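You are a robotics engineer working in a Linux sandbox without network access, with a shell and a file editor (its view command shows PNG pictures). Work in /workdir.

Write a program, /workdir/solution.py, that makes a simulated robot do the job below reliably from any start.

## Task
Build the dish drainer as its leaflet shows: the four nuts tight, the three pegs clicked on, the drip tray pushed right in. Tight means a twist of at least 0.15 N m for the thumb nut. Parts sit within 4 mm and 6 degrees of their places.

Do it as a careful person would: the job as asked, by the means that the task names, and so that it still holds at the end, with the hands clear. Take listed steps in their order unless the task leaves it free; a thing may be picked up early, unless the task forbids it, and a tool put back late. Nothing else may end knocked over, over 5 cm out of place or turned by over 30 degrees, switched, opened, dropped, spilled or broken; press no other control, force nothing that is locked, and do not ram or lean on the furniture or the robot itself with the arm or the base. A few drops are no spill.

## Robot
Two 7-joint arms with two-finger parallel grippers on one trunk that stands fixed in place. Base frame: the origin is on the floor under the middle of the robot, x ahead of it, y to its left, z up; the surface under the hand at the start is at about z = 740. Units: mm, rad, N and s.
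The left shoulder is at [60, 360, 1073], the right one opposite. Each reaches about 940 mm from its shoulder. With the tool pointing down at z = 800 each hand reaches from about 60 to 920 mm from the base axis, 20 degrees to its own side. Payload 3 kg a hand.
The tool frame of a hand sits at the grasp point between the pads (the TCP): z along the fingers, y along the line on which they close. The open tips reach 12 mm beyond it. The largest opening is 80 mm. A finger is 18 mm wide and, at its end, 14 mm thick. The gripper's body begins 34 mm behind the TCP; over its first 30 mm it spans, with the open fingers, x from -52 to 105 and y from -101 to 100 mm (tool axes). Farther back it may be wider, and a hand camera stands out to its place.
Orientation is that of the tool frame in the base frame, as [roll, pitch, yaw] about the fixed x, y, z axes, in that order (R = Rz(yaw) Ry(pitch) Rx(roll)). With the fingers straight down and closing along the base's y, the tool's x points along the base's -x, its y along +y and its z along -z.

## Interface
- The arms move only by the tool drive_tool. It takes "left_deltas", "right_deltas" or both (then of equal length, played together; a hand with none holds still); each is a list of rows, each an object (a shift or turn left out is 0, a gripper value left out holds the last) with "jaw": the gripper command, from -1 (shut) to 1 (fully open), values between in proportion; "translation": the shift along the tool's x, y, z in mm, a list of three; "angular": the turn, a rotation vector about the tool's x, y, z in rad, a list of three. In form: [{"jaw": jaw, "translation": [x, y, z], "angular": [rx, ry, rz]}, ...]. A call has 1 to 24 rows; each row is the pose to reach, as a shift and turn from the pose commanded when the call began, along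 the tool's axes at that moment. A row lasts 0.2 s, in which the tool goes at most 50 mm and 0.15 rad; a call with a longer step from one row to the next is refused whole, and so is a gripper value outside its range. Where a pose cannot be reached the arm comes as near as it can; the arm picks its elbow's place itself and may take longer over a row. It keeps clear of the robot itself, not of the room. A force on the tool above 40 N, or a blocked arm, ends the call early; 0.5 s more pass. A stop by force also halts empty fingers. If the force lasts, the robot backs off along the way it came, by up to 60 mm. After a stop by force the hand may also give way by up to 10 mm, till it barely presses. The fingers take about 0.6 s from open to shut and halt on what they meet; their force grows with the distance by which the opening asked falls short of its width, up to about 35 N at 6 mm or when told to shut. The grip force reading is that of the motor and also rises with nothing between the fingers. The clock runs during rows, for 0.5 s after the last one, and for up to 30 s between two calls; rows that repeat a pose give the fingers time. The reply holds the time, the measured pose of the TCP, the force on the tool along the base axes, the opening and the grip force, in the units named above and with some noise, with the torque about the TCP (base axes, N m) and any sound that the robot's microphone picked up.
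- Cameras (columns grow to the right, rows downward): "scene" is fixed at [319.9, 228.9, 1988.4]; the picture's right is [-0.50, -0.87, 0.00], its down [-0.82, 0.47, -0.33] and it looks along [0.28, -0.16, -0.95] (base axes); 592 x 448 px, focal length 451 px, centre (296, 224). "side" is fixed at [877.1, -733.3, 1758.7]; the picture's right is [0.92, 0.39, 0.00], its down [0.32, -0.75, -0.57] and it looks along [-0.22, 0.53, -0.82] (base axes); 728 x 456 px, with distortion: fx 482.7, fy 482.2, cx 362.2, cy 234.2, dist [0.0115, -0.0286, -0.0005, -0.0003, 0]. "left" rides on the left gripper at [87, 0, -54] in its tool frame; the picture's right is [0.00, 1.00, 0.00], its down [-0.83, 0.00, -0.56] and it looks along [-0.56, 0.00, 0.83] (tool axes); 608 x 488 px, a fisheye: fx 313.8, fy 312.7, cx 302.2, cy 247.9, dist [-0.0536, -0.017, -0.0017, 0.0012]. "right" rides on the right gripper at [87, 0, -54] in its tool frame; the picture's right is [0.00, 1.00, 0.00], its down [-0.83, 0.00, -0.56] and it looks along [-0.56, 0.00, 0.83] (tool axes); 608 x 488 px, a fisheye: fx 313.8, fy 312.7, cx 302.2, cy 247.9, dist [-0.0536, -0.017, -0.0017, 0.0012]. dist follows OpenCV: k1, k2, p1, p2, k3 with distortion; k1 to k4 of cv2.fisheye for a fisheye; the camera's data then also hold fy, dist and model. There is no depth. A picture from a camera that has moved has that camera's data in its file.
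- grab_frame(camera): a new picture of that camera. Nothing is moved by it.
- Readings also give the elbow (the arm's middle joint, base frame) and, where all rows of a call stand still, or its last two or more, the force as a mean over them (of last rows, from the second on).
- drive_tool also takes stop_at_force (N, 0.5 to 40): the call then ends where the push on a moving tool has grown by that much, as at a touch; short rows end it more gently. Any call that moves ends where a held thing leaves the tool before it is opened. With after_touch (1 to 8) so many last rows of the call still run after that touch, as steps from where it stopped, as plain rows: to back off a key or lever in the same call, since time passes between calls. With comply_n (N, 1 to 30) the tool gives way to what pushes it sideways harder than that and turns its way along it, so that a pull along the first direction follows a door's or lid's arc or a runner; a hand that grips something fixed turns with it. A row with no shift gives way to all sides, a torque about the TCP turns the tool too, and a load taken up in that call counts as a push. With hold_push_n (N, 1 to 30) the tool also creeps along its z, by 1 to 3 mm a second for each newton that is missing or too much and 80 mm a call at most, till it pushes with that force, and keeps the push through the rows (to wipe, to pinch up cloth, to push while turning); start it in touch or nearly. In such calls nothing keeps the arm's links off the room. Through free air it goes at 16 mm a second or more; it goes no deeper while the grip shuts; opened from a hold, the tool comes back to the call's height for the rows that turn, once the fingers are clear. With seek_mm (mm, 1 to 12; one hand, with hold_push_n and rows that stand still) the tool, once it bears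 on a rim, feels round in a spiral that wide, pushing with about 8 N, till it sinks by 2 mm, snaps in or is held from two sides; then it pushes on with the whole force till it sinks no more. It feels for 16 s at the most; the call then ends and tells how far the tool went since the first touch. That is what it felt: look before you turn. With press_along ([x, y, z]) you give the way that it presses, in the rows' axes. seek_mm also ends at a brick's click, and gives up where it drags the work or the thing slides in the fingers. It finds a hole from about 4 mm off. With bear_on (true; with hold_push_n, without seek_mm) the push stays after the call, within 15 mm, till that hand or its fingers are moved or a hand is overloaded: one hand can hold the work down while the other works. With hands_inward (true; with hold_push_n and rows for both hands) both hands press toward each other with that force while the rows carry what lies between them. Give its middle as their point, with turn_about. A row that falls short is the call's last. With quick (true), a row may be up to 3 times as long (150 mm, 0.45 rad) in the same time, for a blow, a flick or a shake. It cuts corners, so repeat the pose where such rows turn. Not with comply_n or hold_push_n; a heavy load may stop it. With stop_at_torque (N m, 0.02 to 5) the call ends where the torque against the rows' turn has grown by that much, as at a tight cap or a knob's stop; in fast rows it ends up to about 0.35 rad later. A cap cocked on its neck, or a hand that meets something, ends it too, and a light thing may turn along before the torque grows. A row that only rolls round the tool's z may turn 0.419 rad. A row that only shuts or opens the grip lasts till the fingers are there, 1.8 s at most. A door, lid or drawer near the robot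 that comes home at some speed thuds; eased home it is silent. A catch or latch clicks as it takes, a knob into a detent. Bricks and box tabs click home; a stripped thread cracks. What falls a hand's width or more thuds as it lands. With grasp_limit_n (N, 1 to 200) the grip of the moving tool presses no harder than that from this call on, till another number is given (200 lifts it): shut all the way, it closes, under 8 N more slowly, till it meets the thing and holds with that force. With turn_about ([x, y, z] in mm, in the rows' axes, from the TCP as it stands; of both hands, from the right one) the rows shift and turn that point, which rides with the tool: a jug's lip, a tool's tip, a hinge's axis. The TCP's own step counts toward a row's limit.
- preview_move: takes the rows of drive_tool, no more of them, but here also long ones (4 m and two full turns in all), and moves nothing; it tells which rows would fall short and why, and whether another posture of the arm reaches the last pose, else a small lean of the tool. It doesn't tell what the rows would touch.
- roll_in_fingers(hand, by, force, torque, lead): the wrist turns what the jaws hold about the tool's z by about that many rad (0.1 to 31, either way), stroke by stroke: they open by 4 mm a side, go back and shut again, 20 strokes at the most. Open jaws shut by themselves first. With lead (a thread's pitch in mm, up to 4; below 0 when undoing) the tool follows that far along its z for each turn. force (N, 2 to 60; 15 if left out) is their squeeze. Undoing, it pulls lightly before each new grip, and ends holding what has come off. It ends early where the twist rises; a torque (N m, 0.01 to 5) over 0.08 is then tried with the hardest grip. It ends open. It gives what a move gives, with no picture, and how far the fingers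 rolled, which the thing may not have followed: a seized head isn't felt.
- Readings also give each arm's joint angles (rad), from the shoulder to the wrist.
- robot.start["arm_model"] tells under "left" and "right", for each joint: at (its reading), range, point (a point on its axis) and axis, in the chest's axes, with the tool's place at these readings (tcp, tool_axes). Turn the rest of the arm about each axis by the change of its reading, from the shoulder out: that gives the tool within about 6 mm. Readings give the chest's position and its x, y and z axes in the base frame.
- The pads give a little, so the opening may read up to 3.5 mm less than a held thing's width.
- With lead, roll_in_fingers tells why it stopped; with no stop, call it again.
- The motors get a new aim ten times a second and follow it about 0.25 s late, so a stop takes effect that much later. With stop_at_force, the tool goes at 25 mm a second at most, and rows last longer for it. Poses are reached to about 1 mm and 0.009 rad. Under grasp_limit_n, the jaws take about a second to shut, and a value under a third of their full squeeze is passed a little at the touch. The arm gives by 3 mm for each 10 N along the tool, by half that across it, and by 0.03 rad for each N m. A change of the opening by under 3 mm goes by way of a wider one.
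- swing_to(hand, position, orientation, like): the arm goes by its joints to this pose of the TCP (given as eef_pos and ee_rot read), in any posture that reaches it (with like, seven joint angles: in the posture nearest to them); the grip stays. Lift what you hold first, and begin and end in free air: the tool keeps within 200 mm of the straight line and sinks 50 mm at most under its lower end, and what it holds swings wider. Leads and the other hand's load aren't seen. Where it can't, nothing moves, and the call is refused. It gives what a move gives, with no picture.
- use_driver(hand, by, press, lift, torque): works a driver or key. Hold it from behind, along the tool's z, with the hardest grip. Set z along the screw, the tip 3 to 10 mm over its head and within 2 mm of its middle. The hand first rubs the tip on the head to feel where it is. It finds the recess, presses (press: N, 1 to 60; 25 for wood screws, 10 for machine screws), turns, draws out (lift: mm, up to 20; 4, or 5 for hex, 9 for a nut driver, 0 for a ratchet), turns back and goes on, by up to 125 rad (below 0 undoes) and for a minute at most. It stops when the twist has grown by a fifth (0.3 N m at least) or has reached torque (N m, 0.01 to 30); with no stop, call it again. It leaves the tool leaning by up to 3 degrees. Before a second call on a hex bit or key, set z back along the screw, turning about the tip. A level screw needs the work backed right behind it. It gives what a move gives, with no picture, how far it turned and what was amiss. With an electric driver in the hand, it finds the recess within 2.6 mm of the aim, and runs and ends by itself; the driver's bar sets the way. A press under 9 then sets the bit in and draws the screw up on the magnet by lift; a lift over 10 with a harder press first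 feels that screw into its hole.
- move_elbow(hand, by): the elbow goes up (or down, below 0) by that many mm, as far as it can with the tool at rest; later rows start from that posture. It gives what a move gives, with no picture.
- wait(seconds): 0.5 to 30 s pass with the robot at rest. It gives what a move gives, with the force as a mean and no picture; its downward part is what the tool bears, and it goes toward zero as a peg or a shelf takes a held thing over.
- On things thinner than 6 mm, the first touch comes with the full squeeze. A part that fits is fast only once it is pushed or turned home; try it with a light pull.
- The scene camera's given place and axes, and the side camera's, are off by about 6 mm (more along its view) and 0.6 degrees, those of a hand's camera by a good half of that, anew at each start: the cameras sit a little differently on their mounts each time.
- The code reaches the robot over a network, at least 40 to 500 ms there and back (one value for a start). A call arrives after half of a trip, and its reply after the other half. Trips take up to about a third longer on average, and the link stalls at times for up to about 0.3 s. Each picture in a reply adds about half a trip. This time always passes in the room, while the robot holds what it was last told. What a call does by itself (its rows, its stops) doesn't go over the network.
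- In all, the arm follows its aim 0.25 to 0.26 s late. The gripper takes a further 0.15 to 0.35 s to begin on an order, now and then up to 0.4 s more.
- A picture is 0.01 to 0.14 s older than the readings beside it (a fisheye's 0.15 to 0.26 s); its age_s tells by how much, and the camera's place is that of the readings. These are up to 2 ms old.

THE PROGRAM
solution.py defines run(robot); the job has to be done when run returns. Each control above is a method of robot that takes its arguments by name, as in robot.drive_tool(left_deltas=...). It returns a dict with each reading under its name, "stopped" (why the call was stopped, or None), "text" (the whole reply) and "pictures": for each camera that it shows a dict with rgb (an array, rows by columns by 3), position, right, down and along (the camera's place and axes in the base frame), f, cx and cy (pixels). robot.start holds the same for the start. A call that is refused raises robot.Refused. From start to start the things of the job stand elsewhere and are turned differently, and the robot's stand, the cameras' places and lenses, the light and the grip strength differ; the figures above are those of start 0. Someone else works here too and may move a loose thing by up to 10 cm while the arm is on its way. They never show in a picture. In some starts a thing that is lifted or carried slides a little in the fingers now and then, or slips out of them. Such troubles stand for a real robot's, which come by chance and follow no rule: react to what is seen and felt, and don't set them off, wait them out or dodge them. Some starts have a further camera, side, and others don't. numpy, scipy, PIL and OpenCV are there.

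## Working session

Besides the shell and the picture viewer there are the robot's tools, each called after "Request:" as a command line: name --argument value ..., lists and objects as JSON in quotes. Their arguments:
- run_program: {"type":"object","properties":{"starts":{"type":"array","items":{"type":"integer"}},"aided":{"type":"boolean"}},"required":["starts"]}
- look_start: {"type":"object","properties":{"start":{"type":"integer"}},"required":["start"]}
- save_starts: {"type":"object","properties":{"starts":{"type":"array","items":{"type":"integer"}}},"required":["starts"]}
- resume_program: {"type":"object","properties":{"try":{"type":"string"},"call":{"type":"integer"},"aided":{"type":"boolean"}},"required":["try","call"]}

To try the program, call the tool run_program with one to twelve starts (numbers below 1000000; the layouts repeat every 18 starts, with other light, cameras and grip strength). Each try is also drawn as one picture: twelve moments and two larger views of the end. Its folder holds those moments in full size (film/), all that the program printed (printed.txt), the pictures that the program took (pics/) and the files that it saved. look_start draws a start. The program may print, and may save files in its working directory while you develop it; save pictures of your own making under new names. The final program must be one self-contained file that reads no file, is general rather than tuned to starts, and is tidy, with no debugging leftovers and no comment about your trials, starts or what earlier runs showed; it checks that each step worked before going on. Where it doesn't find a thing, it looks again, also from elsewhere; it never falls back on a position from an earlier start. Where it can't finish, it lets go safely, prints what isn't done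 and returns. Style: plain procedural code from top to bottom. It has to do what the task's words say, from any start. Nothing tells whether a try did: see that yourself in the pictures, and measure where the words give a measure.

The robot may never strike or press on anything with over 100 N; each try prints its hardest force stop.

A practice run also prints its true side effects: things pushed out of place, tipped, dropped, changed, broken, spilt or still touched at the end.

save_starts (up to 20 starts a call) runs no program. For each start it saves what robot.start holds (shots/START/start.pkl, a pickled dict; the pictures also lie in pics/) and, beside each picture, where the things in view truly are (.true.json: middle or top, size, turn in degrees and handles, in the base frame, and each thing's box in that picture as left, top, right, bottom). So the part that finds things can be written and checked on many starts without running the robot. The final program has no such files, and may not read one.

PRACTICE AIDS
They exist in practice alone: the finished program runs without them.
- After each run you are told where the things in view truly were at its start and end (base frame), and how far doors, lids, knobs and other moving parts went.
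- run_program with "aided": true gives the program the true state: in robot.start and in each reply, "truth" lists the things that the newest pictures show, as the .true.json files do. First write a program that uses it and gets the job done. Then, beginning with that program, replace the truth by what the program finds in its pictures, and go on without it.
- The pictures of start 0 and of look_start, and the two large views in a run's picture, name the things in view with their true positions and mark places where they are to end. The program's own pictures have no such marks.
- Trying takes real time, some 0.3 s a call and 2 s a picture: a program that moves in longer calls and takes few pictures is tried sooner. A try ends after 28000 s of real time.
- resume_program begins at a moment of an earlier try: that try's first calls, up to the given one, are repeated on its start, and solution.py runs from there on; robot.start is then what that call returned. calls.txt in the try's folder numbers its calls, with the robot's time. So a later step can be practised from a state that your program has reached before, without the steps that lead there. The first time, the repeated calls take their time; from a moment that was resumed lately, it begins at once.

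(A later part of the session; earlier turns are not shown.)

Request:
run_program --starts '[46,24,36,37,38,40,41,39,43,44,48,51]' --aided true

```text
start 46: the program ran to its end; ended at 2410 s after 1083 calls; force stops 0; side effects: none; picture: runs/029_start46/film.png
truly, at the start (base frame, mm): drainer frame middle [736.0, 56.0, 776.0], turned 2.0 degrees; drainer drip tray middle [415.0, 489.0, 760.0], turned -88.0 degrees; square post middle [639.0, -195.0, 831.0], turned -90.0 degrees; square post middle [639.0, -285.0, 831.0], turned -90.0 degrees; square post middle [719.0, -195.0, 831.0], turned -90.0 degrees; square post middle [719.0, -285.0, 831.0], turned -90.0 degrees; upper basket middle [655.0, 499.0, 774.0], turned -88.0 degrees; drainer cutlery cup middle [517.0, -305.0, 798.0], turned 10.0 degrees; thumb nut middle [415.0, -83.0, 749.0], turned -102.0 degrees; thumb nut middle [294.0, -202.0, 753.0], turned -90.0 degrees; thumb nut middle [389.0, -253.0, 757.0], turned 106.0 degrees; thumb nut middle [332.0, -385.0, 757.0], turned -86.0 degrees; glass peg middle [447.0, -78.0, 750.0], turned -80.0 degrees; glass peg middle [456.0, -205.0, 779.0], turned -134.0 degrees; glass peg middle [422.0, -336.0, 779.0], turned -66.0 degrees; parts board middle [539.0, -265.0, 759.0], turned -90.0 degrees
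truly, at the end (base frame, mm): drainer frame middle [566.0, 28.0, 776.0], turned -91.0 degrees; drainer drip tray middle [551.0, 56.0, 752.0], turned -91.0 degrees; square post middle [650.0, -84.0, 853.0], turned -3.0 degrees; square post middle [479.0, -82.0, 853.0], turned 89.0 degrees; square post middle [652.0, 196.0, 853.0], turned -92.0 degrees; square post middle [483.0, 197.0, 853.0], turned 179.0 degrees; upper basket middle [558.0, 56.0, 916.0], turned -90.0 degrees; drainer cutlery cup middle [563.0, -116.0, 807.0], turned 89.0 degrees; thumb nut middle [483.0, 196.0, 935.0], turned -112.0 degrees; thumb nut middle [479.0, -82.0, 935.0], turned 109.0 degrees; thumb nut middle [652.0, 196.0, 935.0], turned -121.0 degrees; thumb nut middle [650.0, -84.0, 935.0], turned 24.0 degrees; glass peg middle [461.0, 57.0, 956.0], turned -20.0 degrees; glass peg middle [461.0, 132.0, 956.0], turned 166.0 degrees; glass peg middle [460.0, -18.0, 956.0], turned -28.0 degrees

start 24: the program ran to its end; ended at 1655 s after 754 calls; force stops 0; side effects: none; picture: runs/029_start24/film.png
truly, at the start (base frame, mm): drainer frame middle [538.0, 65.0, 776.0], turned 27.0 degrees; drainer drip tray middle [414.0, 433.0, 760.0], turned -173.0 degrees; square post middle [689.0, -245.0, 831.0], turned -90.0 degrees; square post middle [689.0, -335.0, 831.0], turned -90.0 degrees; square post middle [769.0, -245.0, 831.0], turned -90.0 degrees; square post middle [769.0, -335.0, 831.0], turned -90.0 degrees; upper basket middle [690.0, 434.0, 774.0], turned -95.0 degrees; drainer cutlery cup middle [682.0, -427.0, 798.0], turned -66.0 degrees; thumb nut middle [361.0, -151.0, 749.0], turned -107.0 degrees; thumb nut middle [409.0, -290.0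, 757.0], turned -90.0 degrees; thumb nut middle [340.0, -313.0, 749.0], turned -62.0 degrees; thumb nut middle [368.0, -405.0, 757.0], turned -124.0 degrees; glass peg middle [509.0, -144.0, 771.0], turned -83.0 degrees; glass peg middle [475.0, -280.0, 779.0], turned -100.0 degrees; glass peg middle [482.0, -400.0, 779.0], turned -12.0 degrees; parts board middle [570.0, 444.0, 744.0], turned -95.0 degrees
truly, at the end (base frame, mm): drainer frame middle [567.0, -14.0, 776.0], turned -99.0 degrees; drainer drip tray middle [557.0, 17.0, 752.0], turned -99.0 degrees; square post middle [466.0, -111.0, 853.0], turned -101.0 degrees; square post middle [634.0, -138.0, 853.0], turned -11.0 degrees; square post middle [678.0, 139.0, 853.0], turned -102.0 degrees; square post middle [510.0, 165.0, 853.0], turned 169.0 degrees; upper basket middle [564.0, 16.0, 916.0], turned -99.0 degrees; drainer cutlery cup middle [545.0, -156.0, 807.0], turned 81.0 degrees; thumb nut middle [466.0, -111.0, 935.0], turned 116.0 degrees; thumb nut middle [510.0, 165.0, 935.0], turned -36.0 degrees; thumb nut middle [678.0, 139.0, 935.0], turned -138.0 degrees; thumb nut middle [634.0, -138.0, 935.0], turned 109.0 degrees; glass peg middle [468.0, 31.0, 956.0], turned -140.0 degrees; glass peg middle [457.0, -44.0, 956.0], turned -93.0 degrees; glass peg middle [480.0, 105.0, 957.0], turned -52.0 degrees

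start 36: the program ran to its end; ended at 2074 s after 947 calls; force stops 0; side effects: none; picture: runs/029_start36/film.png
truly, at the start (base frame, mm): drainer frame middle [677.0, 50.0, 776.0], turned 3.0 degrees; drainer drip tray middle [568.0, 375.0, 760.0], turned -111.0 degrees; square post middle [839.0, -295.0, 831.0], turned -90.0 degrees; square post middle [839.0, -385.0, 831.0], turned -90.0 degrees; square post middle [919.0, -295.0, 831.0], turned -90.0 degrees; square post middle [919.0, -385.0, 831.0], turned -90.0 degrees; upper basket middle [859.0, 391.0, 774.0], turned -92.0 degrees; drainer cutlery cup middle [637.0, -522.0, 794.0], turned -84.0 degrees; thumb nut middle [612.0, -152.0, 749.0], turned 13.0 degrees; thumb nut middle [489.0, -345.0, 749.0], turned -39.0 degrees; thumb nut middle [559.0, -395.0, 757.0], turned -90.0 degrees; thumb nut middle [550.0, -566.0, 749.0], turned 132.0 degrees; glass peg middle [596.0, -247.0, 779.0], turned -118.0 degrees; glass peg middle [610.0, -368.0, 779.0], turned 28.0 degrees; glass peg middle [639.0, -430.0, 779.0], turned -90.0 degrees; parts board middle [740.0, 395.0, 744.0], turned -92.0 degrees
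truly, at the end (base frame, mm): drainer frame middle [699.0, -41.0, 776.0], turned -81.0 degrees; drainer drip tray middle [680.0, -16.0, 752.0], turned -81.0 degrees; square post middle [801.0, -139.0, 853.0], turned -84.0 degrees; square post middle [633.0, -165.0, 853.0], turned -174.0 degrees; square post middle [757.0, 138.0, 853.0], turned -84.0 degrees; square post middle [589.0, 111.0, 853.0], turned 7.0 degrees; upper basket middle [687.0, -15.0, 916.0], turned -81.0 degrees; drainer cutlery cup middle [721.0, -185.0, 807.0], turned 98.0 degrees; thumb nut middle [801.0, -139.0, 935.0], turned -81.0 degrees; thumb nut middle [633.0, -165.0, 935.0], turned -8.0 degrees; thumb nut middle [757.0, 138.0, 935.0], turned -60.0 degrees; thumb nut middle [589.0, 111.0, 935.0], turned 171.0 degrees; glass peg middle [603.0, -105.0, 957.0], turned -124.0 degrees; glass peg middle [579.0, 43.0, 956.0], turned 91.0 degrees; glass peg middle [591.0, -31.0, 956.0], turned -51.0 degrees
Setback: a post is nowhere to be seen.
Setback: the cup is no longer where it was seen.
Setback: TEST the nut slipped.
Setback: TEST the peg slipped.

start 37: the program ran to its end; ended at 1894 s after 795 calls; force stops 0; side effects: none; picture: runs/029_start37/film.png
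truly, at the start (base frame, mm): drainer frame middle [579.0, -3.0, 776.0], turned -13.0 degrees; drainer drip tray middle [450.0, 382.0, 760.0], turned -175.0 degrees; square post middle [689.0, -245.0, 831.0], turned -90.0 degrees; square post middle [689.0, -335.0, 831.0], turned -90.0 degrees; square post middle [769.0, -245.0, 831.0], turned -90.0 degrees; square post middle [769.0, -335.0, 831.0], turned -90.0 degrees; upper basket middle [699.0, 413.0, 774.0], turned -89.0 degrees; drainer cutlery cup middle [615.0, -283.0, 798.0], turned 130.0 degrees; thumb nut middle [399.0, -262.0, 757.0], turned 88.0 degrees; thumb nut middle [331.0, -300.0, 749.0], turned 85.0 degrees; thumb nut middle [441.0, -389.0, 757.0], turned -65.0 degrees; thumb nut middle [531.0, -519.0, 749.0], turned 27.0 degrees; glass peg middle [506.0, -245.0, 779.0], turned 178.0 degrees; glass peg middle [516.0, -304.0, 779.0], turned 77.0 degrees; glass peg middle [497.0, -363.0, 779.0], turned 5.0 degrees; parts board middle [579.0, 411.0, 744.0], turned -89.0 degrees
truly, at the end (base frame, mm): drainer frame middle [575.0, -15.0, 776.0], turned -81.0 degrees; drainer drip tray middle [555.0, 11.0, 752.0], turned -81.0 degrees; square post middle [509.0, -138.0, 853.0], turned 8.0 degrees; square post middle [677.0, -111.0, 853.0], turned 8.0 degrees; square post middle [631.0, 165.0, 853.0], turned 97.0 degrees; square post middle [464.0, 138.0, 853.0], turned -173.0 degrees; upper basket middle [562.0, 12.0, 916.0], turned -81.0 degrees; drainer cutlery cup middle [597.0, -158.0, 807.0], turned 99.0 degrees; thumb nut middle [509.0, -138.0, 935.0], turned -3.0 degrees; thumb nut middle [631.0, 165.0, 935.0], turned 29.0 degrees; thumb nut middle [678.0, -111.0, 935.0], turned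 -129.0 degrees; thumb nut middle [464.0, 138.0, 935.0], turned -45.0 degrees; glass peg middle [479.0, -78.0, 956.0], turned 158.0 degrees; glass peg middle [467.0, -4.0, 956.0], turned 42.0 degrees; glass peg middle [454.0, 70.0, 957.0], turned -45.0 degrees
Setback: TEST the cup slipped.
Setback: TEST the post slipped.

start 38: the program ran to its end; ended at 2023 s after 823 calls; force stops 0; side effects: none; picture: runs/029_start38/film.png
truly, at the start (base frame, mm): drainer frame middle [686.0, -27.0, 776.0], turned 18.0 degrees; drainer drip tray middle [613.0, 280.0, 760.0], turned 4.0 degrees; square post middle [839.0, -295.0, 831.0], turned -90.0 degrees; square post middle [839.0, -385.0, 831.0], turned -90.0 degrees; square post middle [919.0, -295.0, 831.0], turned -90.0 degrees; square post middle [919.0, -385.0, 831.0], turned -90.0 degrees; upper basket middle [858.0, 381.0, 774.0], turned -87.0 degrees; drainer cutlery cup middle [937.0, -462.0, 798.0], turned 73.0 degrees; thumb nut middle [607.0, -213.0, 749.0], turned -100.0 degrees; thumb nut middle [485.0, -351.0, 749.0], turned -83.0 degrees; thumb nut middle [568.0, -376.0, 757.0], turned -104.0 degrees; thumb nut middle [528.0, -447.0, 757.0], turned 27.0 degrees; glass peg middle [688.0, -271.0, 779.0], turned -52.0 degrees; glass peg middle [658.0, -342.0, 779.0], turned -132.0 degrees; glass peg middle [688.0, -436.0, 779.0], turned 171.0 degrees; parts board middle [738.0, 375.0, 744.0], turned -87.0 degrees
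truly, at the end (base frame, mm): drainer frame middle [670.0, -70.0, 776.0], turned -90.0 degrees; drainer drip tray middle [654.0, -43.0, 752.0], turned -90.0 degrees; square post middle [755.0, -182.0, 853.0], turned 177.0 degrees; square post middle [585.0, -181.0, 853.0], turned 178.0 degrees; square post middle [755.0, 99.0, 853.0], turned -91.0 degrees; square post middle [585.0, 99.0, 853.0], turned -1.0 degrees; upper basket middle [662.0, -41.0, 916.0], turned -90.0 degrees; drainer cutlery cup middle [670.0, -214.0, 807.0], turned 90.0 degrees; thumb nut middle [754.0, 99.0, 935.0], turned -172.0 degrees; thumb nut middle [586.0, 99.0, 935.0], turned 107.0 degrees; thumb nut middle [755.0, -182.0, 935.0], turned -53.0 degrees; thumb nut middle [585.0, -181.0, 935.0], turned -37.0 degrees; glass peg middle [565.0, -116.0, 957.0], turned 8.0 degrees; glass peg middle [565.0, 34.0, 956.0], turned -26.0 degrees; glass peg middle [565.0, -41.0, 957.0], turned -160.0 degrees
Setback: TEST the nut slipped.
Setback: TEST the peg slipped.

start 40: the program ran to its end; ended at 2012 s after 858 calls; force stops 0; side effects: none; picture: runs/029_start40/film.png
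truly, at the start (base frame, mm): drainer frame middle [600.0, -6.0, 776.0], turned -29.0 degrees; drainer drip tray middle [411.0, 355.0, 760.0], turned 79.0 degrees; square post middle [689.0, -295.0, 831.0], turned -90.0 degrees; square post middle [689.0, -385.0, 831.0], turned -90.0 degrees; square post middle [769.0, -295.0, 831.0], turned -90.0 degrees; square post middle [769.0, -385.0, 831.0], turned -90.0 degrees; upper basket middle [690.0, 375.0, 774.0], turned -92.0 degrees; drainer cutlery cup middle [889.0, -438.0, 790.0], turned 136.0 degrees; thumb nut middle [344.0, -201.0, 749.0], turned 85.0 degrees; thumb nut middle [353.0, -311.0, 755.0], turned 36.0 degrees; thumb nut middle [374.0, -539.0, 749.0], turned -11.0 degrees; thumb nut middle [428.0, -490.0, 757.0], turned -101.0 degrees; glass peg middle [545.0, -293.0, 779.0], turned 3.0 degrees; glass peg middle [489.0, -360.0, 779.0], turned -90.0 degrees; glass peg middle [460.0, -401.0, 779.0], turned 155.0 degrees; parts board middle [589.0, -365.0, 759.0], turned -90.0 degrees
truly, at the end (base frame, mm): drainer frame middle [570.0, -41.0, 776.0], turned -90.0 degrees; drainer drip tray middle [554.0, -14.0, 752.0], turned -90.0 degrees; square post middle [653.0, -153.0, 853.0], turned -2.0 degrees; square post middle [484.0, -152.0, 853.0], turned -93.0 degrees; square post middle [486.0, 128.0, 853.0], turned -93.0 degrees; square post middle [656.0, 127.0, 853.0], turned -1.0 degrees; upper basket middle [562.0, -12.0, 916.0], turned -90.0 degrees; drainer cutlery cup middle [569.0, -186.0, 807.0], turned -89.0 degrees; thumb nut middle [657.0, 127.0, 935.0], turned 17.0 degrees; thumb nut middle [484.0, -152.0, 935.0], turned -41.0 degrees; thumb nut middle [653.0, -153.0, 935.0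], turned -158.0 degrees; thumb nut middle [486.0, 128.0, 935.0], turned 179.0 degrees; glass peg middle [465.0, -12.0, 956.0], turned -87.0 degrees; glass peg middle [464.0, -87.0, 956.0], turned -61.0 degrees; glass peg middle [465.0, 63.0, 956.0], turned 79.0 degrees
Setback: TEST the cup slipped.
Setback: TEST the post slipped.
Setback: TEST the nut slipped.
Setback: there is no free way for the right hand.
Setback: there is no free way for the right hand.

start 41: the program ran to its end; ended at 2388 s after 808 calls; force stops 0; side effects: none; picture: runs/029_start41/film.png
truly, at the start (base frame, mm): drainer frame middle [730.0, -44.0, 776.0], turned 19.0 degrees; drainer drip tray middle [389.0, 384.0, 760.0], turned 68.0 degrees; square post middle [627.0, -309.0, 831.0], turned -91.0 degrees; square post middle [625.0, -399.0, 831.0], turned -91.0 degrees; square post middle [707.0, -311.0, 831.0], turned -91.0 degrees; square post middle [705.0, -401.0, 831.0], turned -91.0 degrees; upper basket middle [645.0, 355.0, 774.0], turned -93.0 degrees; drainer cutlery cup middle [846.0, -327.0, 790.0], turned 127.0 degrees; thumb nut middle [357.0, -127.0, 749.0], turned -100.0 degrees; thumb nut middle [304.0, -345.0, 757.0], turned 88.0 degrees; thumb nut middle [287.0, -390.0, 754.0], turned 158.0 degrees; thumb nut middle [375.0, -468.0, 757.0], turned -47.0 degrees; glass peg middle [459.0, -323.0, 779.0], turned -74.0 degrees; glass peg middle [462.0, -385.0, 779.0], turned 104.0 degrees; glass peg middle [466.0, -461.0, 779.0], turned -171.0 degrees; parts board middle [525.0, -377.0, 759.0], turned -91.0 degrees
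truly, at the end (base frame, mm): drainer frame middle [568.0, -71.0, 776.0], turned -90.0 degrees; drainer drip tray middle [553.0, -43.0, 752.0], turned -90.0 degrees; square post middle [483.0, -183.0, 853.0], turned -1.0 degrees; square post middle [653.0, -183.0, 853.0], turned -89.0 degrees; square post middle [483.0, 98.0, 853.0], turned -90.0 degrees; square post middle [653.0, 98.0, 854.0], turned 0.0 degrees; upper basket middle [560.0, -42.0, 917.0], turned -90.0 degrees; drainer cutlery cup middle [568.0, -217.0, 807.0], turned 90.0 degrees; thumb nut middle [542.0, -420.0, 757.0], turned -175.0 degrees; thumb nut middle [483.0, -183.0, 935.0], turned 64.0 degrees; thumb nut middle [679.0, -488.0, 757.0], turned -111.0 degrees; thumb nut middle [375.0, -469.0, 757.0], turned -47.0 degrees; glass peg middle [459.0, -323.0, 779.0], turned -74.0 degrees; glass peg middle [462.0, -385.0, 779.0], turned 104.0 degrees; glass peg middle [466.0, -461.0, 779.0], turned -171.0 degrees
Setback: there is no free way for the right hand.
Setback: the nut does not get tight.
Setback: the nut does not get tight.
Setback: the nut does not get tight.
Setback: the nut does not get tight.
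Setback: the nut does not get tight.
Not done: peg, peg, peg, nut, nut

start 39: the program ran to its end; ended at 1533 s after 685 calls; force stops 0; side effects: none; picture: runs/029_start39/film.png
truly, at the start (base frame, mm): drainer frame middle [578.0, -35.0, 776.0], turned 26.0 degrees; drainer drip tray middle [454.0, 377.0, 760.0], turned -85.0 degrees; square post middle [689.0, -295.0, 831.0], turned -90.0 degrees; square post middle [689.0, -385.0, 831.0], turned -90.0 degrees; square post middle [769.0, -295.0, 831.0], turned -90.0 degrees; square post middle [769.0, -385.0, 831.0], turned -90.0 degrees; upper basket middle [694.0, 397.0, 774.0], turned -85.0 degrees; drainer cutlery cup middle [669.0, -464.0, 798.0], turned -3.0 degrees; thumb nut middle [377.0, -276.0, 757.0], turned 175.0 degrees; thumb nut middle [389.0, -329.0, 757.0], turned -32.0 degrees; thumb nut middle [317.0, -305.0, 749.0], turned -75.0 degrees; thumb nut middle [393.0, -398.0, 757.0], turned 98.0 degrees; glass peg middle [504.0, -253.0, 779.0], turned -75.0 degrees; glass peg middle [489.0, -360.0, 779.0], turned -90.0 degrees; glass peg middle [513.0, -422.0, 779.0], turned -117.0 degrees; parts board middle [589.0, -365.0, 759.0], turned -90.0 degrees
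truly, at the end (base frame, mm): drainer frame middle [598.0, -43.0, 776.0], turned -81.0 degrees; drainer drip tray middle [579.0, -19.0, 752.0], turned -81.0 degrees; square post middle [699.0, -141.0, 854.0], turned 6.0 degrees; square post middle [532.0, -166.0, 853.0], turned 9.0 degrees; square post middle [656.0, 136.0, 853.0], turned 97.0 degrees; square post middle [489.0, 110.0, 853.0], turned -174.0 degrees; upper basket middle [586.0, -16.0, 916.0], turned -81.0 degrees; drainer cutlery cup middle [622.0, -186.0, 807.0], turned -81.0 degrees; thumb nut middle [532.0, -165.0, 935.0], turned -56.0 degrees; thumb nut middle [699.0, -141.0, 935.0], turned -118.0 degrees; thumb nut middle [656.0, 136.0, 935.0], turned -132.0 degrees; thumb nut middle [489.0, 110.0, 935.0], turned 59.0 degrees; glass peg middle [478.0, 43.0, 956.0], turned -157.0 degrees; glass peg middle [502.0, -105.0, 956.0], turned -111.0 degrees; glass peg middle [490.0, -31.0, 956.0], turned -78.0 degrees
Setback: the tray slipped out of the fingers.

start 43: the program ran to its end; ended at 1800 s after 787 calls; force stops 0; side effects: none; picture: runs/029_start43/film.png
truly, at the start (base frame, mm): drainer frame middle [480.0, 22.0, 776.0], turned 172.0 degrees; drainer drip tray middle [398.0, 505.0, 760.0], turned -15.0 degrees; square post middle [639.0, -195.0, 831.0], turned -90.0 degrees; square post middle [639.0, -285.0, 831.0], turned -90.0 degrees; square post middle [719.0, -195.0, 831.0], turned -90.0 degrees; square post middle [719.0, -285.0, 831.0], turned -90.0 degrees; upper basket middle [662.0, 467.0, 774.0], turned -90.0 degrees; drainer cutlery cup middle [851.0, -31.0, 790.0], turned -1.0 degrees; thumb nut middle [299.0, -148.0, 754.0], turned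 168.0 degrees; thumb nut middle [284.0, -253.0, 749.0], turned -36.0 degrees; thumb nut middle [289.0, -314.0, 749.0], turned -136.0 degrees; thumb nut middle [295.0, -427.0, 749.0], turned -7.0 degrees; glass peg middle [473.0, -202.0, 779.0], turned -88.0 degrees; glass peg middle [471.0, -260.0, 779.0], turned -94.0 degrees; glass peg middle [375.0, -354.0, 779.0], turned -117.0 degrees; parts board middle [539.0, -265.0, 759.0], turned -90.0 degrees
truly, at the end (base frame, mm): drainer frame middle [573.0, 28.0, 776.0], turned -90.0 degrees; drainer drip tray middle [557.0, 56.0, 752.0], turned -90.0 degrees; square post middle [658.0, -83.0, 853.0], turned -2.0 degrees; square post middle [488.0, -84.0, 853.0], turned -1.0 degrees; square post middle [487.0, 196.0, 853.0], turned 178.0 degrees; square post middle [657.0, 196.0, 853.0], turned -91.0 degrees; upper basket middle [563.0, 56.0, 916.0], turned -90.0 degrees; drainer cutlery cup middle [574.0, -117.0, 807.0], turned -90.0 degrees; thumb nut middle [487.0, 196.0, 935.0], turned -153.0 degrees; thumb nut middle [658.0, -83.0, 935.0], turned 59.0 degrees; thumb nut middle [657.0, 196.0, 935.0], turned 65.0 degrees; thumb nut middle [488.0, -83.0, 935.0], turned 76.0 degrees; glass peg middle [466.0, 131.0, 956.0], turned -148.0 degrees; glass peg middle [467.0, 56.0, 956.0], turned -168.0 degrees; glass peg middle [467.0, -19.0, 956.0], turned -87.0 degrees

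start 44: the program ran to its end; ended at 1675 s after 740 calls; force stops 0; side effects: none; picture: runs/029_start44/film.png
truly, at the start (base frame, mm): drainer frame middle [690.0, 51.0, 776.0], turned -5.0 degrees; drainer drip tray middle [479.0, 441.0, 760.0], turned -97.0 degrees; square post middle [739.0, -295.0, 831.0], turned -90.0 degrees; square post middle [739.0, -385.0, 831.0], turned -90.0 degrees; square post middle [819.0, -295.0, 831.0], turned -90.0 degrees; square post middle [819.0, -385.0, 831.0], turned -90.0 degrees; upper basket middle [759.0, 365.0, 774.0], turned -90.0 degrees; drainer cutlery cup middle [792.0, -131.0, 790.0], turned 55.0 degrees; thumb nut middle [393.0, -202.0, 749.0], turned -26.0 degrees; thumb nut middle [392.0, -361.0, 749.0], turned 139.0 degrees; thumb nut middle [449.0, -400.0, 757.0], turned -57.0 degrees; thumb nut middle [430.0, -542.0, 749.0], turned -6.0 degrees; glass peg middle [515.0, -296.0, 779.0], turned 167.0 degrees; glass peg middle [524.0, -340.0, 779.0], turned 140.0 degrees; glass peg middle [508.0, -408.0, 779.0], turned -27.0 degrees; parts board middle [639.0, -365.0, 759.0], turned -90.0 degrees
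truly, at the end (base frame, mm): drainer frame middle [572.0, -44.0, 776.0], turned -89.0 degrees; drainer drip tray middle [557.0, -18.0, 752.0], turned -89.0 degrees; square post middle [490.0, -158.0, 853.0], turned -89.0 degrees; square post middle [660.0, -154.0, 853.0], turned -1.0 degrees; square post middle [653.0, 126.0, 853.0], turned 89.0 degrees; square post middle [483.0, 122.0, 853.0], turned 178.0 degrees; upper basket middle [563.0, -16.0, 916.0], turned -89.0 degrees; drainer cutlery cup middle [575.0, -189.0, 807.0], turned 93.0 degrees; thumb nut middle [660.0, -154.0, 935.0], turned -76.0 degrees; thumb nut middle [490.0, -158.0, 935.0], turned -15.0 degrees; thumb nut middle [653.0, 126.0, 935.0], turned 0.0 degrees; thumb nut middle [483.0, 122.0, 935.0], turned -68.0 degrees; glass peg middle [465.0, 57.0, 957.0], turned 63.0 degrees; glass peg middle [466.0, -18.0, 956.0], turned 141.0 degrees; glass peg middle [468.0, -93.0, 956.0], turned -26.0 degrees
Setback: the tray is not right in.

start 48: the program ran to its end; ended at 2040 s after 889 calls; force stops 0; side effects: none; picture: runs/029_start48/film.png
truly, at the start (base frame, mm): drainer frame middle [502.0, -79.0, 776.0], turned -22.0 degrees; drainer drip tray middle [383.0, 348.0, 760.0], turned -92.0 degrees; square post middle [641.0, -340.0, 831.0], turned -90.0 degrees; square post middle [640.0, -430.0, 831.0], turned -90.0 degrees; square post middle [721.0, -340.0, 831.0], turned -90.0 degrees; square post middle [720.0, -430.0, 831.0], turned -90.0 degrees; upper basket middle [624.0, 340.0, 774.0], turned -92.0 degrees; drainer cutlery cup middle [523.0, -349.0, 798.0], turned 154.0 degrees; thumb nut middle [337.0, -292.0, 757.0], turned -147.0 degrees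; thumb nut middle [322.0, -405.0, 757.0], turned -170.0 degrees; thumb nut middle [391.0, -450.0, 757.0], turned -177.0 degrees; thumb nut middle [448.0, -595.0, 749.0], turned -39.0 degrees; glass peg middle [425.0, -354.0, 779.0], turned -164.0 degrees; glass peg middle [445.0, -432.0, 779.0], turned 44.0 degrees; glass peg middle [507.0, -461.0, 779.0], turned -176.0 degrees; parts board middle [540.0, -409.0, 759.0], turned -90.0 degrees
truly, at the end (base frame, mm): drainer frame middle [566.0, -71.0, 776.0], turned -89.0 degrees; drainer drip tray middle [551.0, -44.0, 752.0], turned -89.0 degrees; square post middle [653.0, -182.0, 853.0], turned -1.0 degrees; square post middle [482.0, -183.0, 853.0], turned -92.0 degrees; square post middle [650.0, 98.0, 853.0], turned 90.0 degrees; square post middle [480.0, 96.0, 853.0], turned 180.0 degrees; upper basket middle [557.0, -43.0, 916.0], turned -89.0 degrees; drainer cutlery cup middle [567.0, -216.0, 807.0], turned -89.0 degrees; thumb nut middle [650.0, 98.0, 935.0], turned 140.0 degrees; thumb nut middle [482.0, -183.0, 935.0], turned -167.0 degrees; thumb nut middle [480.0, 96.0, 935.0], turned -16.0 degrees; thumb nut middle [653.0, -182.0, 935.0], turned 172.0 degrees; glass peg middle [459.0, 31.0, 956.0], turned 136.0 degrees; glass peg middle [461.0, -119.0, 957.0], turned 59.0 degrees; glass peg middle [460.0, -44.0, 956.0], turned 156.0 degrees

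start 51: the program ran to its end; ended at 1717 s after 665 calls; force stops 0; side effects: drainer nut2 on the floor; drainer nut3 on the floor; drainer peg0 on the floor; drainer peg1 on the floor; drainer peg2 on the floor; picture: runs/029_start51/film.png
truly, at the start (base frame, mm): drainer frame middle [589.0, 89.0, 776.0], turned 163.0 degrees; drainer drip tray middle [484.0, 439.0, 760.0], turned -92.0 degrees; square post middle [739.0, -245.0, 831.0], turned -90.0 degrees; square post middle [739.0, -335.0, 831.0], turned -90.0 degrees; square post middle [819.0, -245.0, 831.0], turned -90.0 degrees; square post middle [819.0, -335.0, 831.0], turned -90.0 degrees; upper basket middle [725.0, 432.0, 774.0], turned -92.0 degrees; drainer cutlery cup middle [893.0, -305.0, 795.0], turned -88.0 degrees; thumb nut middle [449.0, -189.0, 757.0], turned 134.0 degrees; thumb nut middle [389.0, -297.0, 749.0], turned -64.0 degrees; thumb nut middle [424.0, -353.0, 757.0], turned 46.0 degrees; thumb nut middle [472.0, -411.0, 757.0], turned 116.0 degrees; glass peg middle [594.0, -238.0, 779.0], turned -5.0 degrees; glass peg middle [543.0, -265.0, 779.0], turned 167.0 degrees; glass peg middle [572.0, -369.0, 779.0], turned -94.0 degrees; parts board middle [605.0, 435.0, 744.0], turned -92.0 degrees
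truly, at the end (base frame, mm): drainer frame middle [569.0, 17.0, 776.0], turned -90.0 degrees; drainer drip tray middle [554.0, 44.0, 752.0], turned -90.0 degrees; square post middle [653.0, -95.0, 853.0], turned 180.0 degrees; square post middle [483.0, -94.0, 853.0], turned 0.0 degrees; square post middle [647.0, 87.0, 904.0], turned 34.0 degrees; square post middle [474.0, 227.0, 746.0], turned -108.0 degrees; upper basket middle [725.0, 432.0, 774.0], turned -92.0 degrees; drainer cutlery cup middle [565.0, -127.0, 807.0], turned -90.0 degrees; thumb nut middle [354.0, -143.0, 749.0], turned -4.0 degrees; thumb nut middle [787.0, -228.0, 749.0], turned 94.0 degrees; thumb nut middle [256.0, -485.0, 10.0], turned 65.0 degrees; thumb nut middle [51.0, -692.0, 9.0], turned 152.0 degrees; glass peg middle [418.0, -288.0, 10.0], turned 53.0 degrees; glass peg middle [198.0, -291.0, 10.0], turned -56.0 degrees; glass peg middle [358.0, 389.0, 10.0], turned -22.0 degrees
Setback: a post is nowhere to be seen.
Setback: the post does not sit in its place.
Setback: a post is nowhere to be seen.
Setback: a post is nowhere to be seen.
Setback: the post slipped out of the fingers.
Setback: there is no free way for the right hand.
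Setback: there is no free way for the right hand.
Not done: basket, post, post, peg, peg, peg, nut, nut, nut, nut
```

```bash
cd /workdir; cut -c1-300 runs/029_start51/dev.log | head -120
```

```text
   0.0 #0  == survey
  98.5 #50  calibrated [616.9  80.8 740.1] y163.4 t[0. 0.] {'right': array([-2.9, -0. ,  5.5,  3.1,  6.1,  0.9]), 'left': array([-1.7, -6.3, -6.5,  5.5, -6.7,  3.7])}
  98.5 #50  found basket ['[734.  431.7 747.9] y-91.7 t[ 0.  -0.2]']
  98.5 #50  found tray ['[500.4 438.6 748.7] y-91.7 t[-0.7  0.3]']
 121.8 #57  found cup ['[ 887.7 -305.6  744. ] y92.3 t[6.5 0.3]']
 239.8 #89  PRINT Setback: a post is nowhere to be seen.
 239.8 #89  RECOVER
 335.4 #137  calibrated [616.8  80.8 740.1] y163.4 t[0. 0.] {'right': array([-3.1,  0. ,  5.5,  3.3,  6.9,  0.7]), 'left': array([-1.3, -6.9, -6.4,  4.4, -7.6,  2.7])}
 335.4 #137  found basket ['[734.1 432.  747.5] y-91.6 t[ 0.  -0.1]']
 335.4 #137  found tray ['[499.9 438.3 749.3] y-91.6 t[-0.6 -0.1]']
 354.9 #142  found cup ['[ 887.2 -305.6  744.4] y92.3 t[7.2 0.4]']
 413.5 #161  found post ['[ 819.5 -335.3  748.2] y-0.7 t[0.2 0.3]', '[ 820.  -245.5  748.2] y0.0 t[-0.1  0.4]', '[ 739.6 -245.6  748.1] y-0.4 t[0.1 0.3]', '[ 740.1 -337.1  748.2] y0.4 t[-0.2  1. ]']
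 413.5 #161  found peg ['[ 594.5 -238.4  748.1] y0.0 t[0. 0.]', '[ 572.4 -369.2  748.1] y0.0 t[0. 0.]', '[ 543.4 -265.3  748.1] y0.0 t[0. 0.]']
 413.5 #161  found nut ['[ 472.4 -411.2  748.1] y0.0 t[0. 0.]', '[ 424.5 -353.2  748.1] y0.0 t[0. 0.]', '[ 389.7 -297.5  740.1] y0.0 t[0. 0.]', '[ 449.5 -188.9  748.1] y0.0 t[0. 0.]']
 413.5 #161  == place_frame
 413.5 #161  site [570.   42.  740.1] y-90.0 t[0. 0.] []
 452.4 #166  located frame [616.9  81.  740.3] y163.4 t[-0.1  0.1] 0.97 ERR [0.5 0.2 0.3] y0 tilt 0
 462.6 #171  closed right frame cost 0.1 pitch 12 w 3.7 path 0
 469.0 #173  regard [-0.1  1.8  0. ] r[6.7 0.2 0.1] 0.93 ERR [0.8 0.6 1.2] y0 tilt 7
 499.8 #185  located frame [569.8  42.2 740.2] y-90.3 t[-0.1  0. ] 0.97 ERR [ 0.6 -0.3  0.2] y-0 tilt 0
 499.8 #185  == fit_tray
 521.2 #195  located tray [500.4 438.1 748.3] y-91.7 t[ 0.2 -0. ] 0.99 ERR [ 0.5 -0.4  0.4] y0 tilt 0
 533.5 #201  closed left tray cost 0.0 pitch 0 w 2.5 path 0
 536.3 #203  regard [-0.1  0.2  0. ] r[ 1.2 -0.   0. ] 0.90 ERR [0.6 0.1 0.3] y0 tilt 2
 551.1 #209  lowered [-0.9  0.2  0.1] y0.2 t[-0.  -0.1] [-0.7 -0.7  0.3] True
 563.6 #216  located tray [370.6  44.3 738.9] y-90.0 t[ 0.1 -0.4] 0.91 ERR [ 1.6  0.2 -1.1] y0 tilt 0
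 563.6 #216  drainer [-0.4  0.4  0. ] y-0.0 t[0. 0.] 2
 579.5 #225  closed left tray cost 0.0 pitch 0 w 2.6 path 0
 630.3 #247  pushed True right [ 0.  -0.1  0. ] y0.0 t[0. 0.]
 641.6 #253  drainer [ 0.1 -0.2  0. ] y0.0 t[0. 0.] 2
 641.6 #253  on seat tray [-2.6  2.   0. ] y0.7 t[0. 0.] ERR [2.  1.9 0.1] y0 tilt 0
 641.6 #253  == mount cup
 655.6 #261  located cup [ 887.5 -304.8  744.6] y92.4 t[ 7.3 -0.6] 0.94 ERR [ 0.8 -0.3 -0.8] y0 tilt 8
 676.9 #269  closed right cup cost 4.2 pitch 19 w 56.4 path 0
 681.0 #271  regard [-0.2  0.1 -1.7] r[ 0.3  0.4 -0.4] 0.88 ERR [ 0.3  0.4 -0.1] y-0 tilt 8
 687.9 #274  regard [ 0.1 -0.  -0. ] r[-0.3  0.1  0. ] 0.67 ERR [0.5 0.6 0.3] y-0 tilt 0
 687.9 #274  drainer [-0.5  0.4  0. ] y-0.0 t[0. 0.] 1
 699.4 #279  lowered [0.  1.4 1. ] y0.1 t[ 0.3 -0.3] [ 0.2 -0.5 -1.4] True
 711.2 #286  drainer [ 0.1 -0.3  0. ] y-0.0 t[0. 0.] 2
 711.2 #286  on seat cup [0.1 0.3 0.8] y0.3 t[0. 0.] ERR [0.4 0.5 0.4] y-0 tilt 0
 711.2 #286  == mount post
 721.0 #292  located post [ 739.7 -244.6  748.1] y-6.4 t[-0.2  0.1] 0.71 ERR [0.4 0.5 0.6] y-6 tilt 0
 738.5 #300  closed right post cost 0.9 pitch 28 w 11.9 path 1
 742.2 #302  regard [ 0.9  0.1 -2. ] r[-0.7 -0.6  2.1] 0.96 ERR [ 1.  -0.5  2.2] y-2 tilt 0
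 749.9 #307  regard [-0.   0.  -0.1] r[-0.1 -0.1 -0.2] 0.93 ERR [ 0.6 -0.4  2.1] y-2 tilt 1
 749.9 #307  drainer [ 0.8 -0.   0. ] y0.1 t[0. 0.] 1
 755.3 #310  lowered [ 0.8  0.2 40.5] y0.0 t[-0.2  0.3] [-0.5  0.1  0.3] True
 790.1 #319  drainer [-0.   0.4  0. ] y-0.2 t[0. 0.] 2
 790.1 #319  on seat post [ 0.2 -0.2  0.9] y179.2 t[0. 0.] ERR [0.1 0.2 1.5] y-0 tilt 0
 790.1 #319  == mount post
 801.3 #325  located post [ 739.4 -334.8  748.1] y-5.4 t[0. 0.] 0.77 ERR [0.5 0.2 0.6] y-5 tilt 0
 815.8 #333  closed right post cost 0.1 pitch 0 w 11.6 path 2
 819.5 #335  regard [ 0.1  0.3 -0.7] r[ 0.3  0.7 -0. ] 0.96 ERR [0.7 0.4 0.2] y1 tilt 0
 826.3 #339  regard [-0.1  0.1  0.1] r[-0.  -0.7 -0.1] 0.95 ERR [-0.  -0.   0.4] y-0 tilt 1
 826.3 #339  drainer [ 0.2 -0.1  0. ] y-0.1 t[0. 0.] 1
 834.5 #342  lowered [0.8 0.2 0.8] y0.5 t[-0.2  0.1] [ 0.5 -0.6  1.3] True
 846.1 #349  drainer [-0.5  0.2 -0. ] y0.1 t[0. 0.] 2
 846.1 #349  on seat post [ 0.2 -0.7  0.7] y180.0 t[0. 0.] ERR [ 0.7 -0.1  1.3] y-1 tilt 0
 846.1 #349  == mount post
 857.8 #354  located post [ 818.7 -334.2  748.2] y-9.8 t[ 0.3 -0.2] 0.76 ERR [0.2 0.5 0.7] y-10 tilt 0
 873.4 #363  closed right post cost 1.5 pitch 0 w 11.7 path 1
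 877.8 #365  regard [ 0.  -0.1 -0.1] r[ 3.7 -4.3 -0.2] 0.70 ERR [0.6 4.  0.6] y-1 tilt 4
 883.0 #366  ! drive_tool  ['heard: thud, thud, thud, thud'] [ 586.7 -104.  1029.9] [ 0.   0.7 -0.8]
 888.2 #370  regard [-0.   0.1 -0.1] r[ 0.4 -0.1  0.1] 0.35 ERR [27.7 -6.7 15.1] y-1 tilt 23
 888.2 #370  drainer [-0.7 -0.5 -0. ] y-0.0 t[0. 0.] 1
 899.8 #375  lowered [-0.8  0.4 -4.7] y0.0 t[-0.1  0.1] [ 0.18  0.33 -0.41] False
 923.9 #386  drainer [-0.2  0.6  0. ] y-0.1 t[0. 0.] 2
 923.9 #386  on seat post NOT SEEN ERR [ 13.1 -42.9 107.6] y17 tilt 90
 923.9 #386  PRINT Setback: the post does not sit in its place.
 923.9 #386  RECOVER
 932.9 #392  FIND AGAIN post
1212.8 #486  PRINT Setback: a post is nowhere to be seen.
1212.8 #486  RECOVER
1215.0 #487  FIND AGAIN post
1486.4 #572  PRINT Setback: a post is nowhere to be seen.
1486.4 #572  RECOVER
1486.4 #572  FIND AGAIN post
1636.6 #632  found post ['[ 670.1 -237.   748.9] y-3.9 t[ 6.8 -0.2]']
1676.4 #648  located post [ 669.7 -237.3  748.8] y-0.0 t[6.8 0.1] 0.69 ERR [ 0.6 -0.2 -2.3] y2 tilt 7
1695.6 #656  closed right post cost 0.7 pitch 0 w 11.7 path 1
1699.5 #658  regard [ 0.3  0.2 -2.9] r[-0.8 -6.6 -0.1] 0.80 ERR [-2.7 -0.   1.2] y0 tilt 4
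1703.5 #659  TEXT "time_s: 1703.5\nleft_eef_pos: [428.8, 419.8, 1330.9]\nleft_ee_rot: [3.135, 0.004, -3.141]\nleft_wrist_force: [0.0, -1.2, 0.2]\nleft_moment: [-0.02, 0.01, -0.02]\nleft_gripper_width: 80.2\nleft_finger_force: 0.1\nleft_joint angles: [0.182, -0.518, -0.223, 1.895, -0.119, 1.749, -0.0
1703.5 #659  PRINT Setback: the post slipped out of the fingers.
1703.5 #659  RECOVER
1703.5 #659  FIND AGAIN post
1703.5 #659  PRINT Setback: there is no free way for the right hand.
1703.5 #659  RECOVER
1703.5 #659  FIND AGAIN post
1703.5 #659  PRINT Setback: there is no free way for the right hand.
1703.5 #659  PRINT Not done: basket, post, post, peg, peg, peg, nut, nut, nut, nut
1703.5 #659  RECOVER
```

View /workdir/runs/029_start51/film.png

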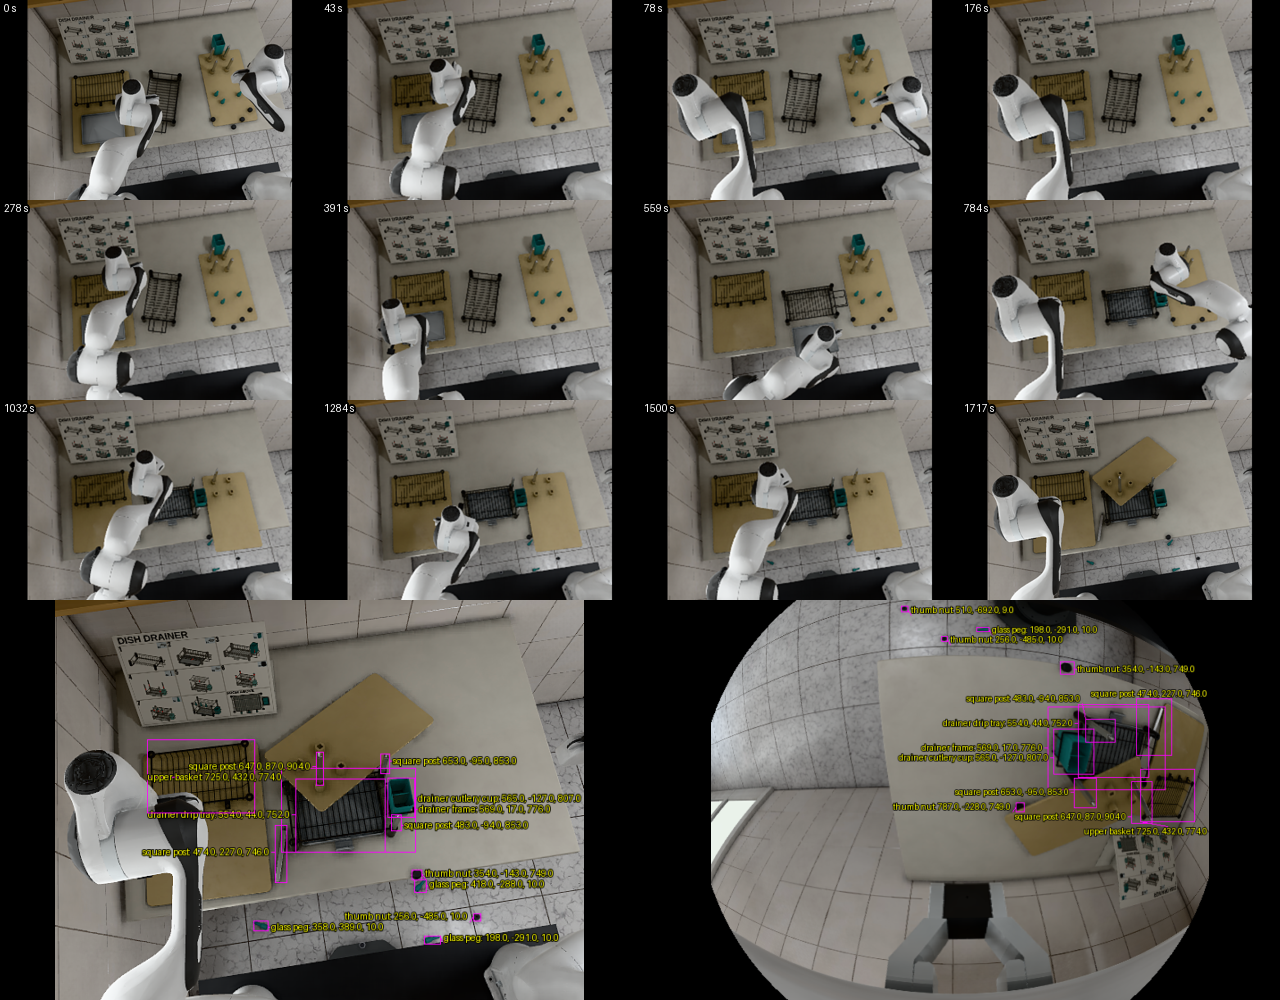

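```bash
cd /workdir; grep "#3\(5[89]\|6[0-9]\) " runs/029_start51/calls.log | cut -c1-300;  grep "#65[6-9] " runs/029_start51/calls.log | cut -c1-300; echo; grep -h "move<take<fetch<mount drive" runs/029_*/calls.log runs/028_*/calls.log | grep -- "-67\.\|w 11\.[5-9]" | sed -E 's/.*F (\[[^]]*\]) M (\[[^]]*\]).*/\1/' | tr -d '[]' | awk '{print $3}' | sort -n | tr '\n' ' '; echo; grep -h "located post" runs/02[89]_*/dev.log | sed -E 's/.* y(-?[0-9]+) tilt.*/\1/' | sort -n | uniq -c | tr '\n' ' '
```

```text
 866.8 #358 drive move<close_on<take<fetch<fetch<mount drive_tool r 9 [ 1.2  0.1 48.7] {'stop_at_force': 8}  [ 818.9 -334.1  888. ] F [-0.8  0.5 -1.1] M [-0.01, 0.01, 0.01] w 36.1 q [-0.18  0.92  0.33  1.18 -0.29  1.1  -1.24] e [ 357. -386. 1200.]
 868.0 #359 drive move<settle<close_on<take<fetch<fetch drive_tool r 3 [ 0.4 -0.5 -0.1] {}  [ 820.1 -335.2  887.9] F [ 0.17 -0.06  0.14] M [0.02, -0.04, -0.04] w 36.1 q [-0.18  0.92  0.33  1.18 -0.29  1.1  -1.24] e [ 356. -387. 1202.]
 869.2 #360 drive move<settle<close_on<take<fetch<fetch drive_tool r 3 [-0.2  0.4 -0.2] {}  [ 820.1 -335.2  888. ] F [-0.02  0.01  0.15] M [0.01, 0.03, -0.01] w 36.1 q [-0.18  0.92  0.33  1.18 -0.29  1.1  -1.24] e [ 356. -387. 1202.]
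 870.5 #361 drive move<settle<close_on<take<fetch<fetch drive_tool r 3 [-0.2  0.4 -0.1] {}  [ 819.8 -335.1  889. ] F [ 0.35 -0.18 -0.08] M [-0.01, -0.02, -0.01] w 36.1 q [-0.18  0.92  0.33  1.18 -0.29  1.1  -1.24] e [ 357. -388. 1200.]
 871.7 #362 drive move<settle<close_on<take<fetch<fetch drive_tool r 3 [-0.2  0.2  0.6] {}  [ 818.7 -335.   888.1] F [ 0.15 -0.09  0.  ] M [0.0, -0.01, 0.01] w 36.1 q [-0.18  0.92  0.33  1.18 -0.29  1.1  -1.24] e [ 358. -387. 1204.]
 873.4 #363 drive grip<close_on<take<fetch<fetch<mount drive_tool r 3 [0. 0. 0.] {'grasp_limit_n': 200}  [ 818.9 -335.   888.2] F [ 0.25 -0.17  0.06] M [0.02, -0.09, 0.06] w 11.7 q [-0.18  0.92  0.33  1.19 -0.29  1.09 -1.25] e [ 358. -387. 1204.]
 877.8 #364 drive move<take<fetch<fetch<mount drive_tool r 10 [ -0.2   0.4 -67. ] {'stop_at_force': 20}  [ 820.2 -334.3  955.7] F [ 0.5 -1.3 -8.6] M [-0.26, -0.73, 0.35] w 12.2 q [-0.18  0.84  0.34  1.14 -0.27  1.2  -1.25] e [ 346. -384. 1228.]
 883.0 #366 drive travel<hover<mount<<module> drive_tool r 11 [-189.6  269.1  -72.8] {}  [ 586.7 -104.  1029.9] F [ 0.   0.7 -0.8] M [0.03, -0.02, -0.01] w 11.1 q [ 0.    0.18  0.46  1.97 -0.04  1.02 -0.26] e [ 188. -323. 1369.]
 884.1 #367 travel hover<mount<<module><_run_code wait r 0 [] {'seconds': 0.5}  [ 586.7 -104.  1029.9] F [ 0.13 -0.14 -0.26] M [0.04, 0.01, 0.03] w 11.1 q [ 0.    0.18  0.46  1.97 -0.04  1.02 -0.26] e [ 187. -325. 1371.]
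 886.9 #368 drive travel<hover<mount<<module> drive_tool r 11 [-117.9  277.6   70.2] {}  [485.3 183.9 971.3] F [ 0.   0.3 -0.9] M [0.0, -0.02, -0.01] w 11.1 q [ 0.48  0.58  0.5   1.58 -0.2   1.04  1.02] e [ 248. -216. 1294.]
 888.2 #369 raise_elbow travel<hover<mount<<module> move_elbow r 0 [] {'hand': 'right', 'by': 20.336465427147004}  [485.3 184.  971.7] F [-0.3 -0.9 -0.6] M [0.03, -0.05, 0.0] w 11.1 q [ 0.65  0.55  0.29  1.58 -0.06  1.03  0.94] e [ 231. -202. 1304.]
1695.6 #656 drive grip<close_on<take<fetch<fetch<mount drive_tool r 3 [0. 0. 0.] {'grasp_limit_n': 200}  [ 685.6 -237.1  887.4] F [-0.52  0.04 -0.04] M [0.04, -0.05, -0.05] w 11.7 q [ 0.39  0.56 -0.23  1.76  0.17  0.96  0.08] e [ 285. -284. 1298.]
1699.5 #657 drive move<take<fetch<fetch<mount drive_tool r 10 [  7.8  -0.2 -66.5] {'stop_at_force': 20}  [ 685.7 -237.6  954.3] F [-0.2 -0.1 -6.9] M [0.35, -0.36, -0.03] w 11.7 q [ 0.4   0.45 -0.24  1.74  0.14  1.07  0.1 ] e [ 262. -298. 1323.]

-1.4 -1.3 -1.3 -1.3 -1.2 -1.1 -1. -1. -1. -1. -1. -0.9 -0.9 -0.8 -0.8 -0.8 -0.7 -0.7 -0.7 -0.7 -0.7 -0.6 -0.6 -0.6 -0.6 -0.6 -0.5 -0.5 -0.4 -0.4 -0.4 -0.3 -0.3 -0.2 -0.2 -0.1 -0.1 -0.1 -0.1 0. 0.1 0.3 0.3 0.4 
      1 -10       1 -7       4 -6       5 -5       4 -4       8 -3      11 -2      21 -1       8 -0       6 0      17 1       4 2       2 3       1 4 
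```

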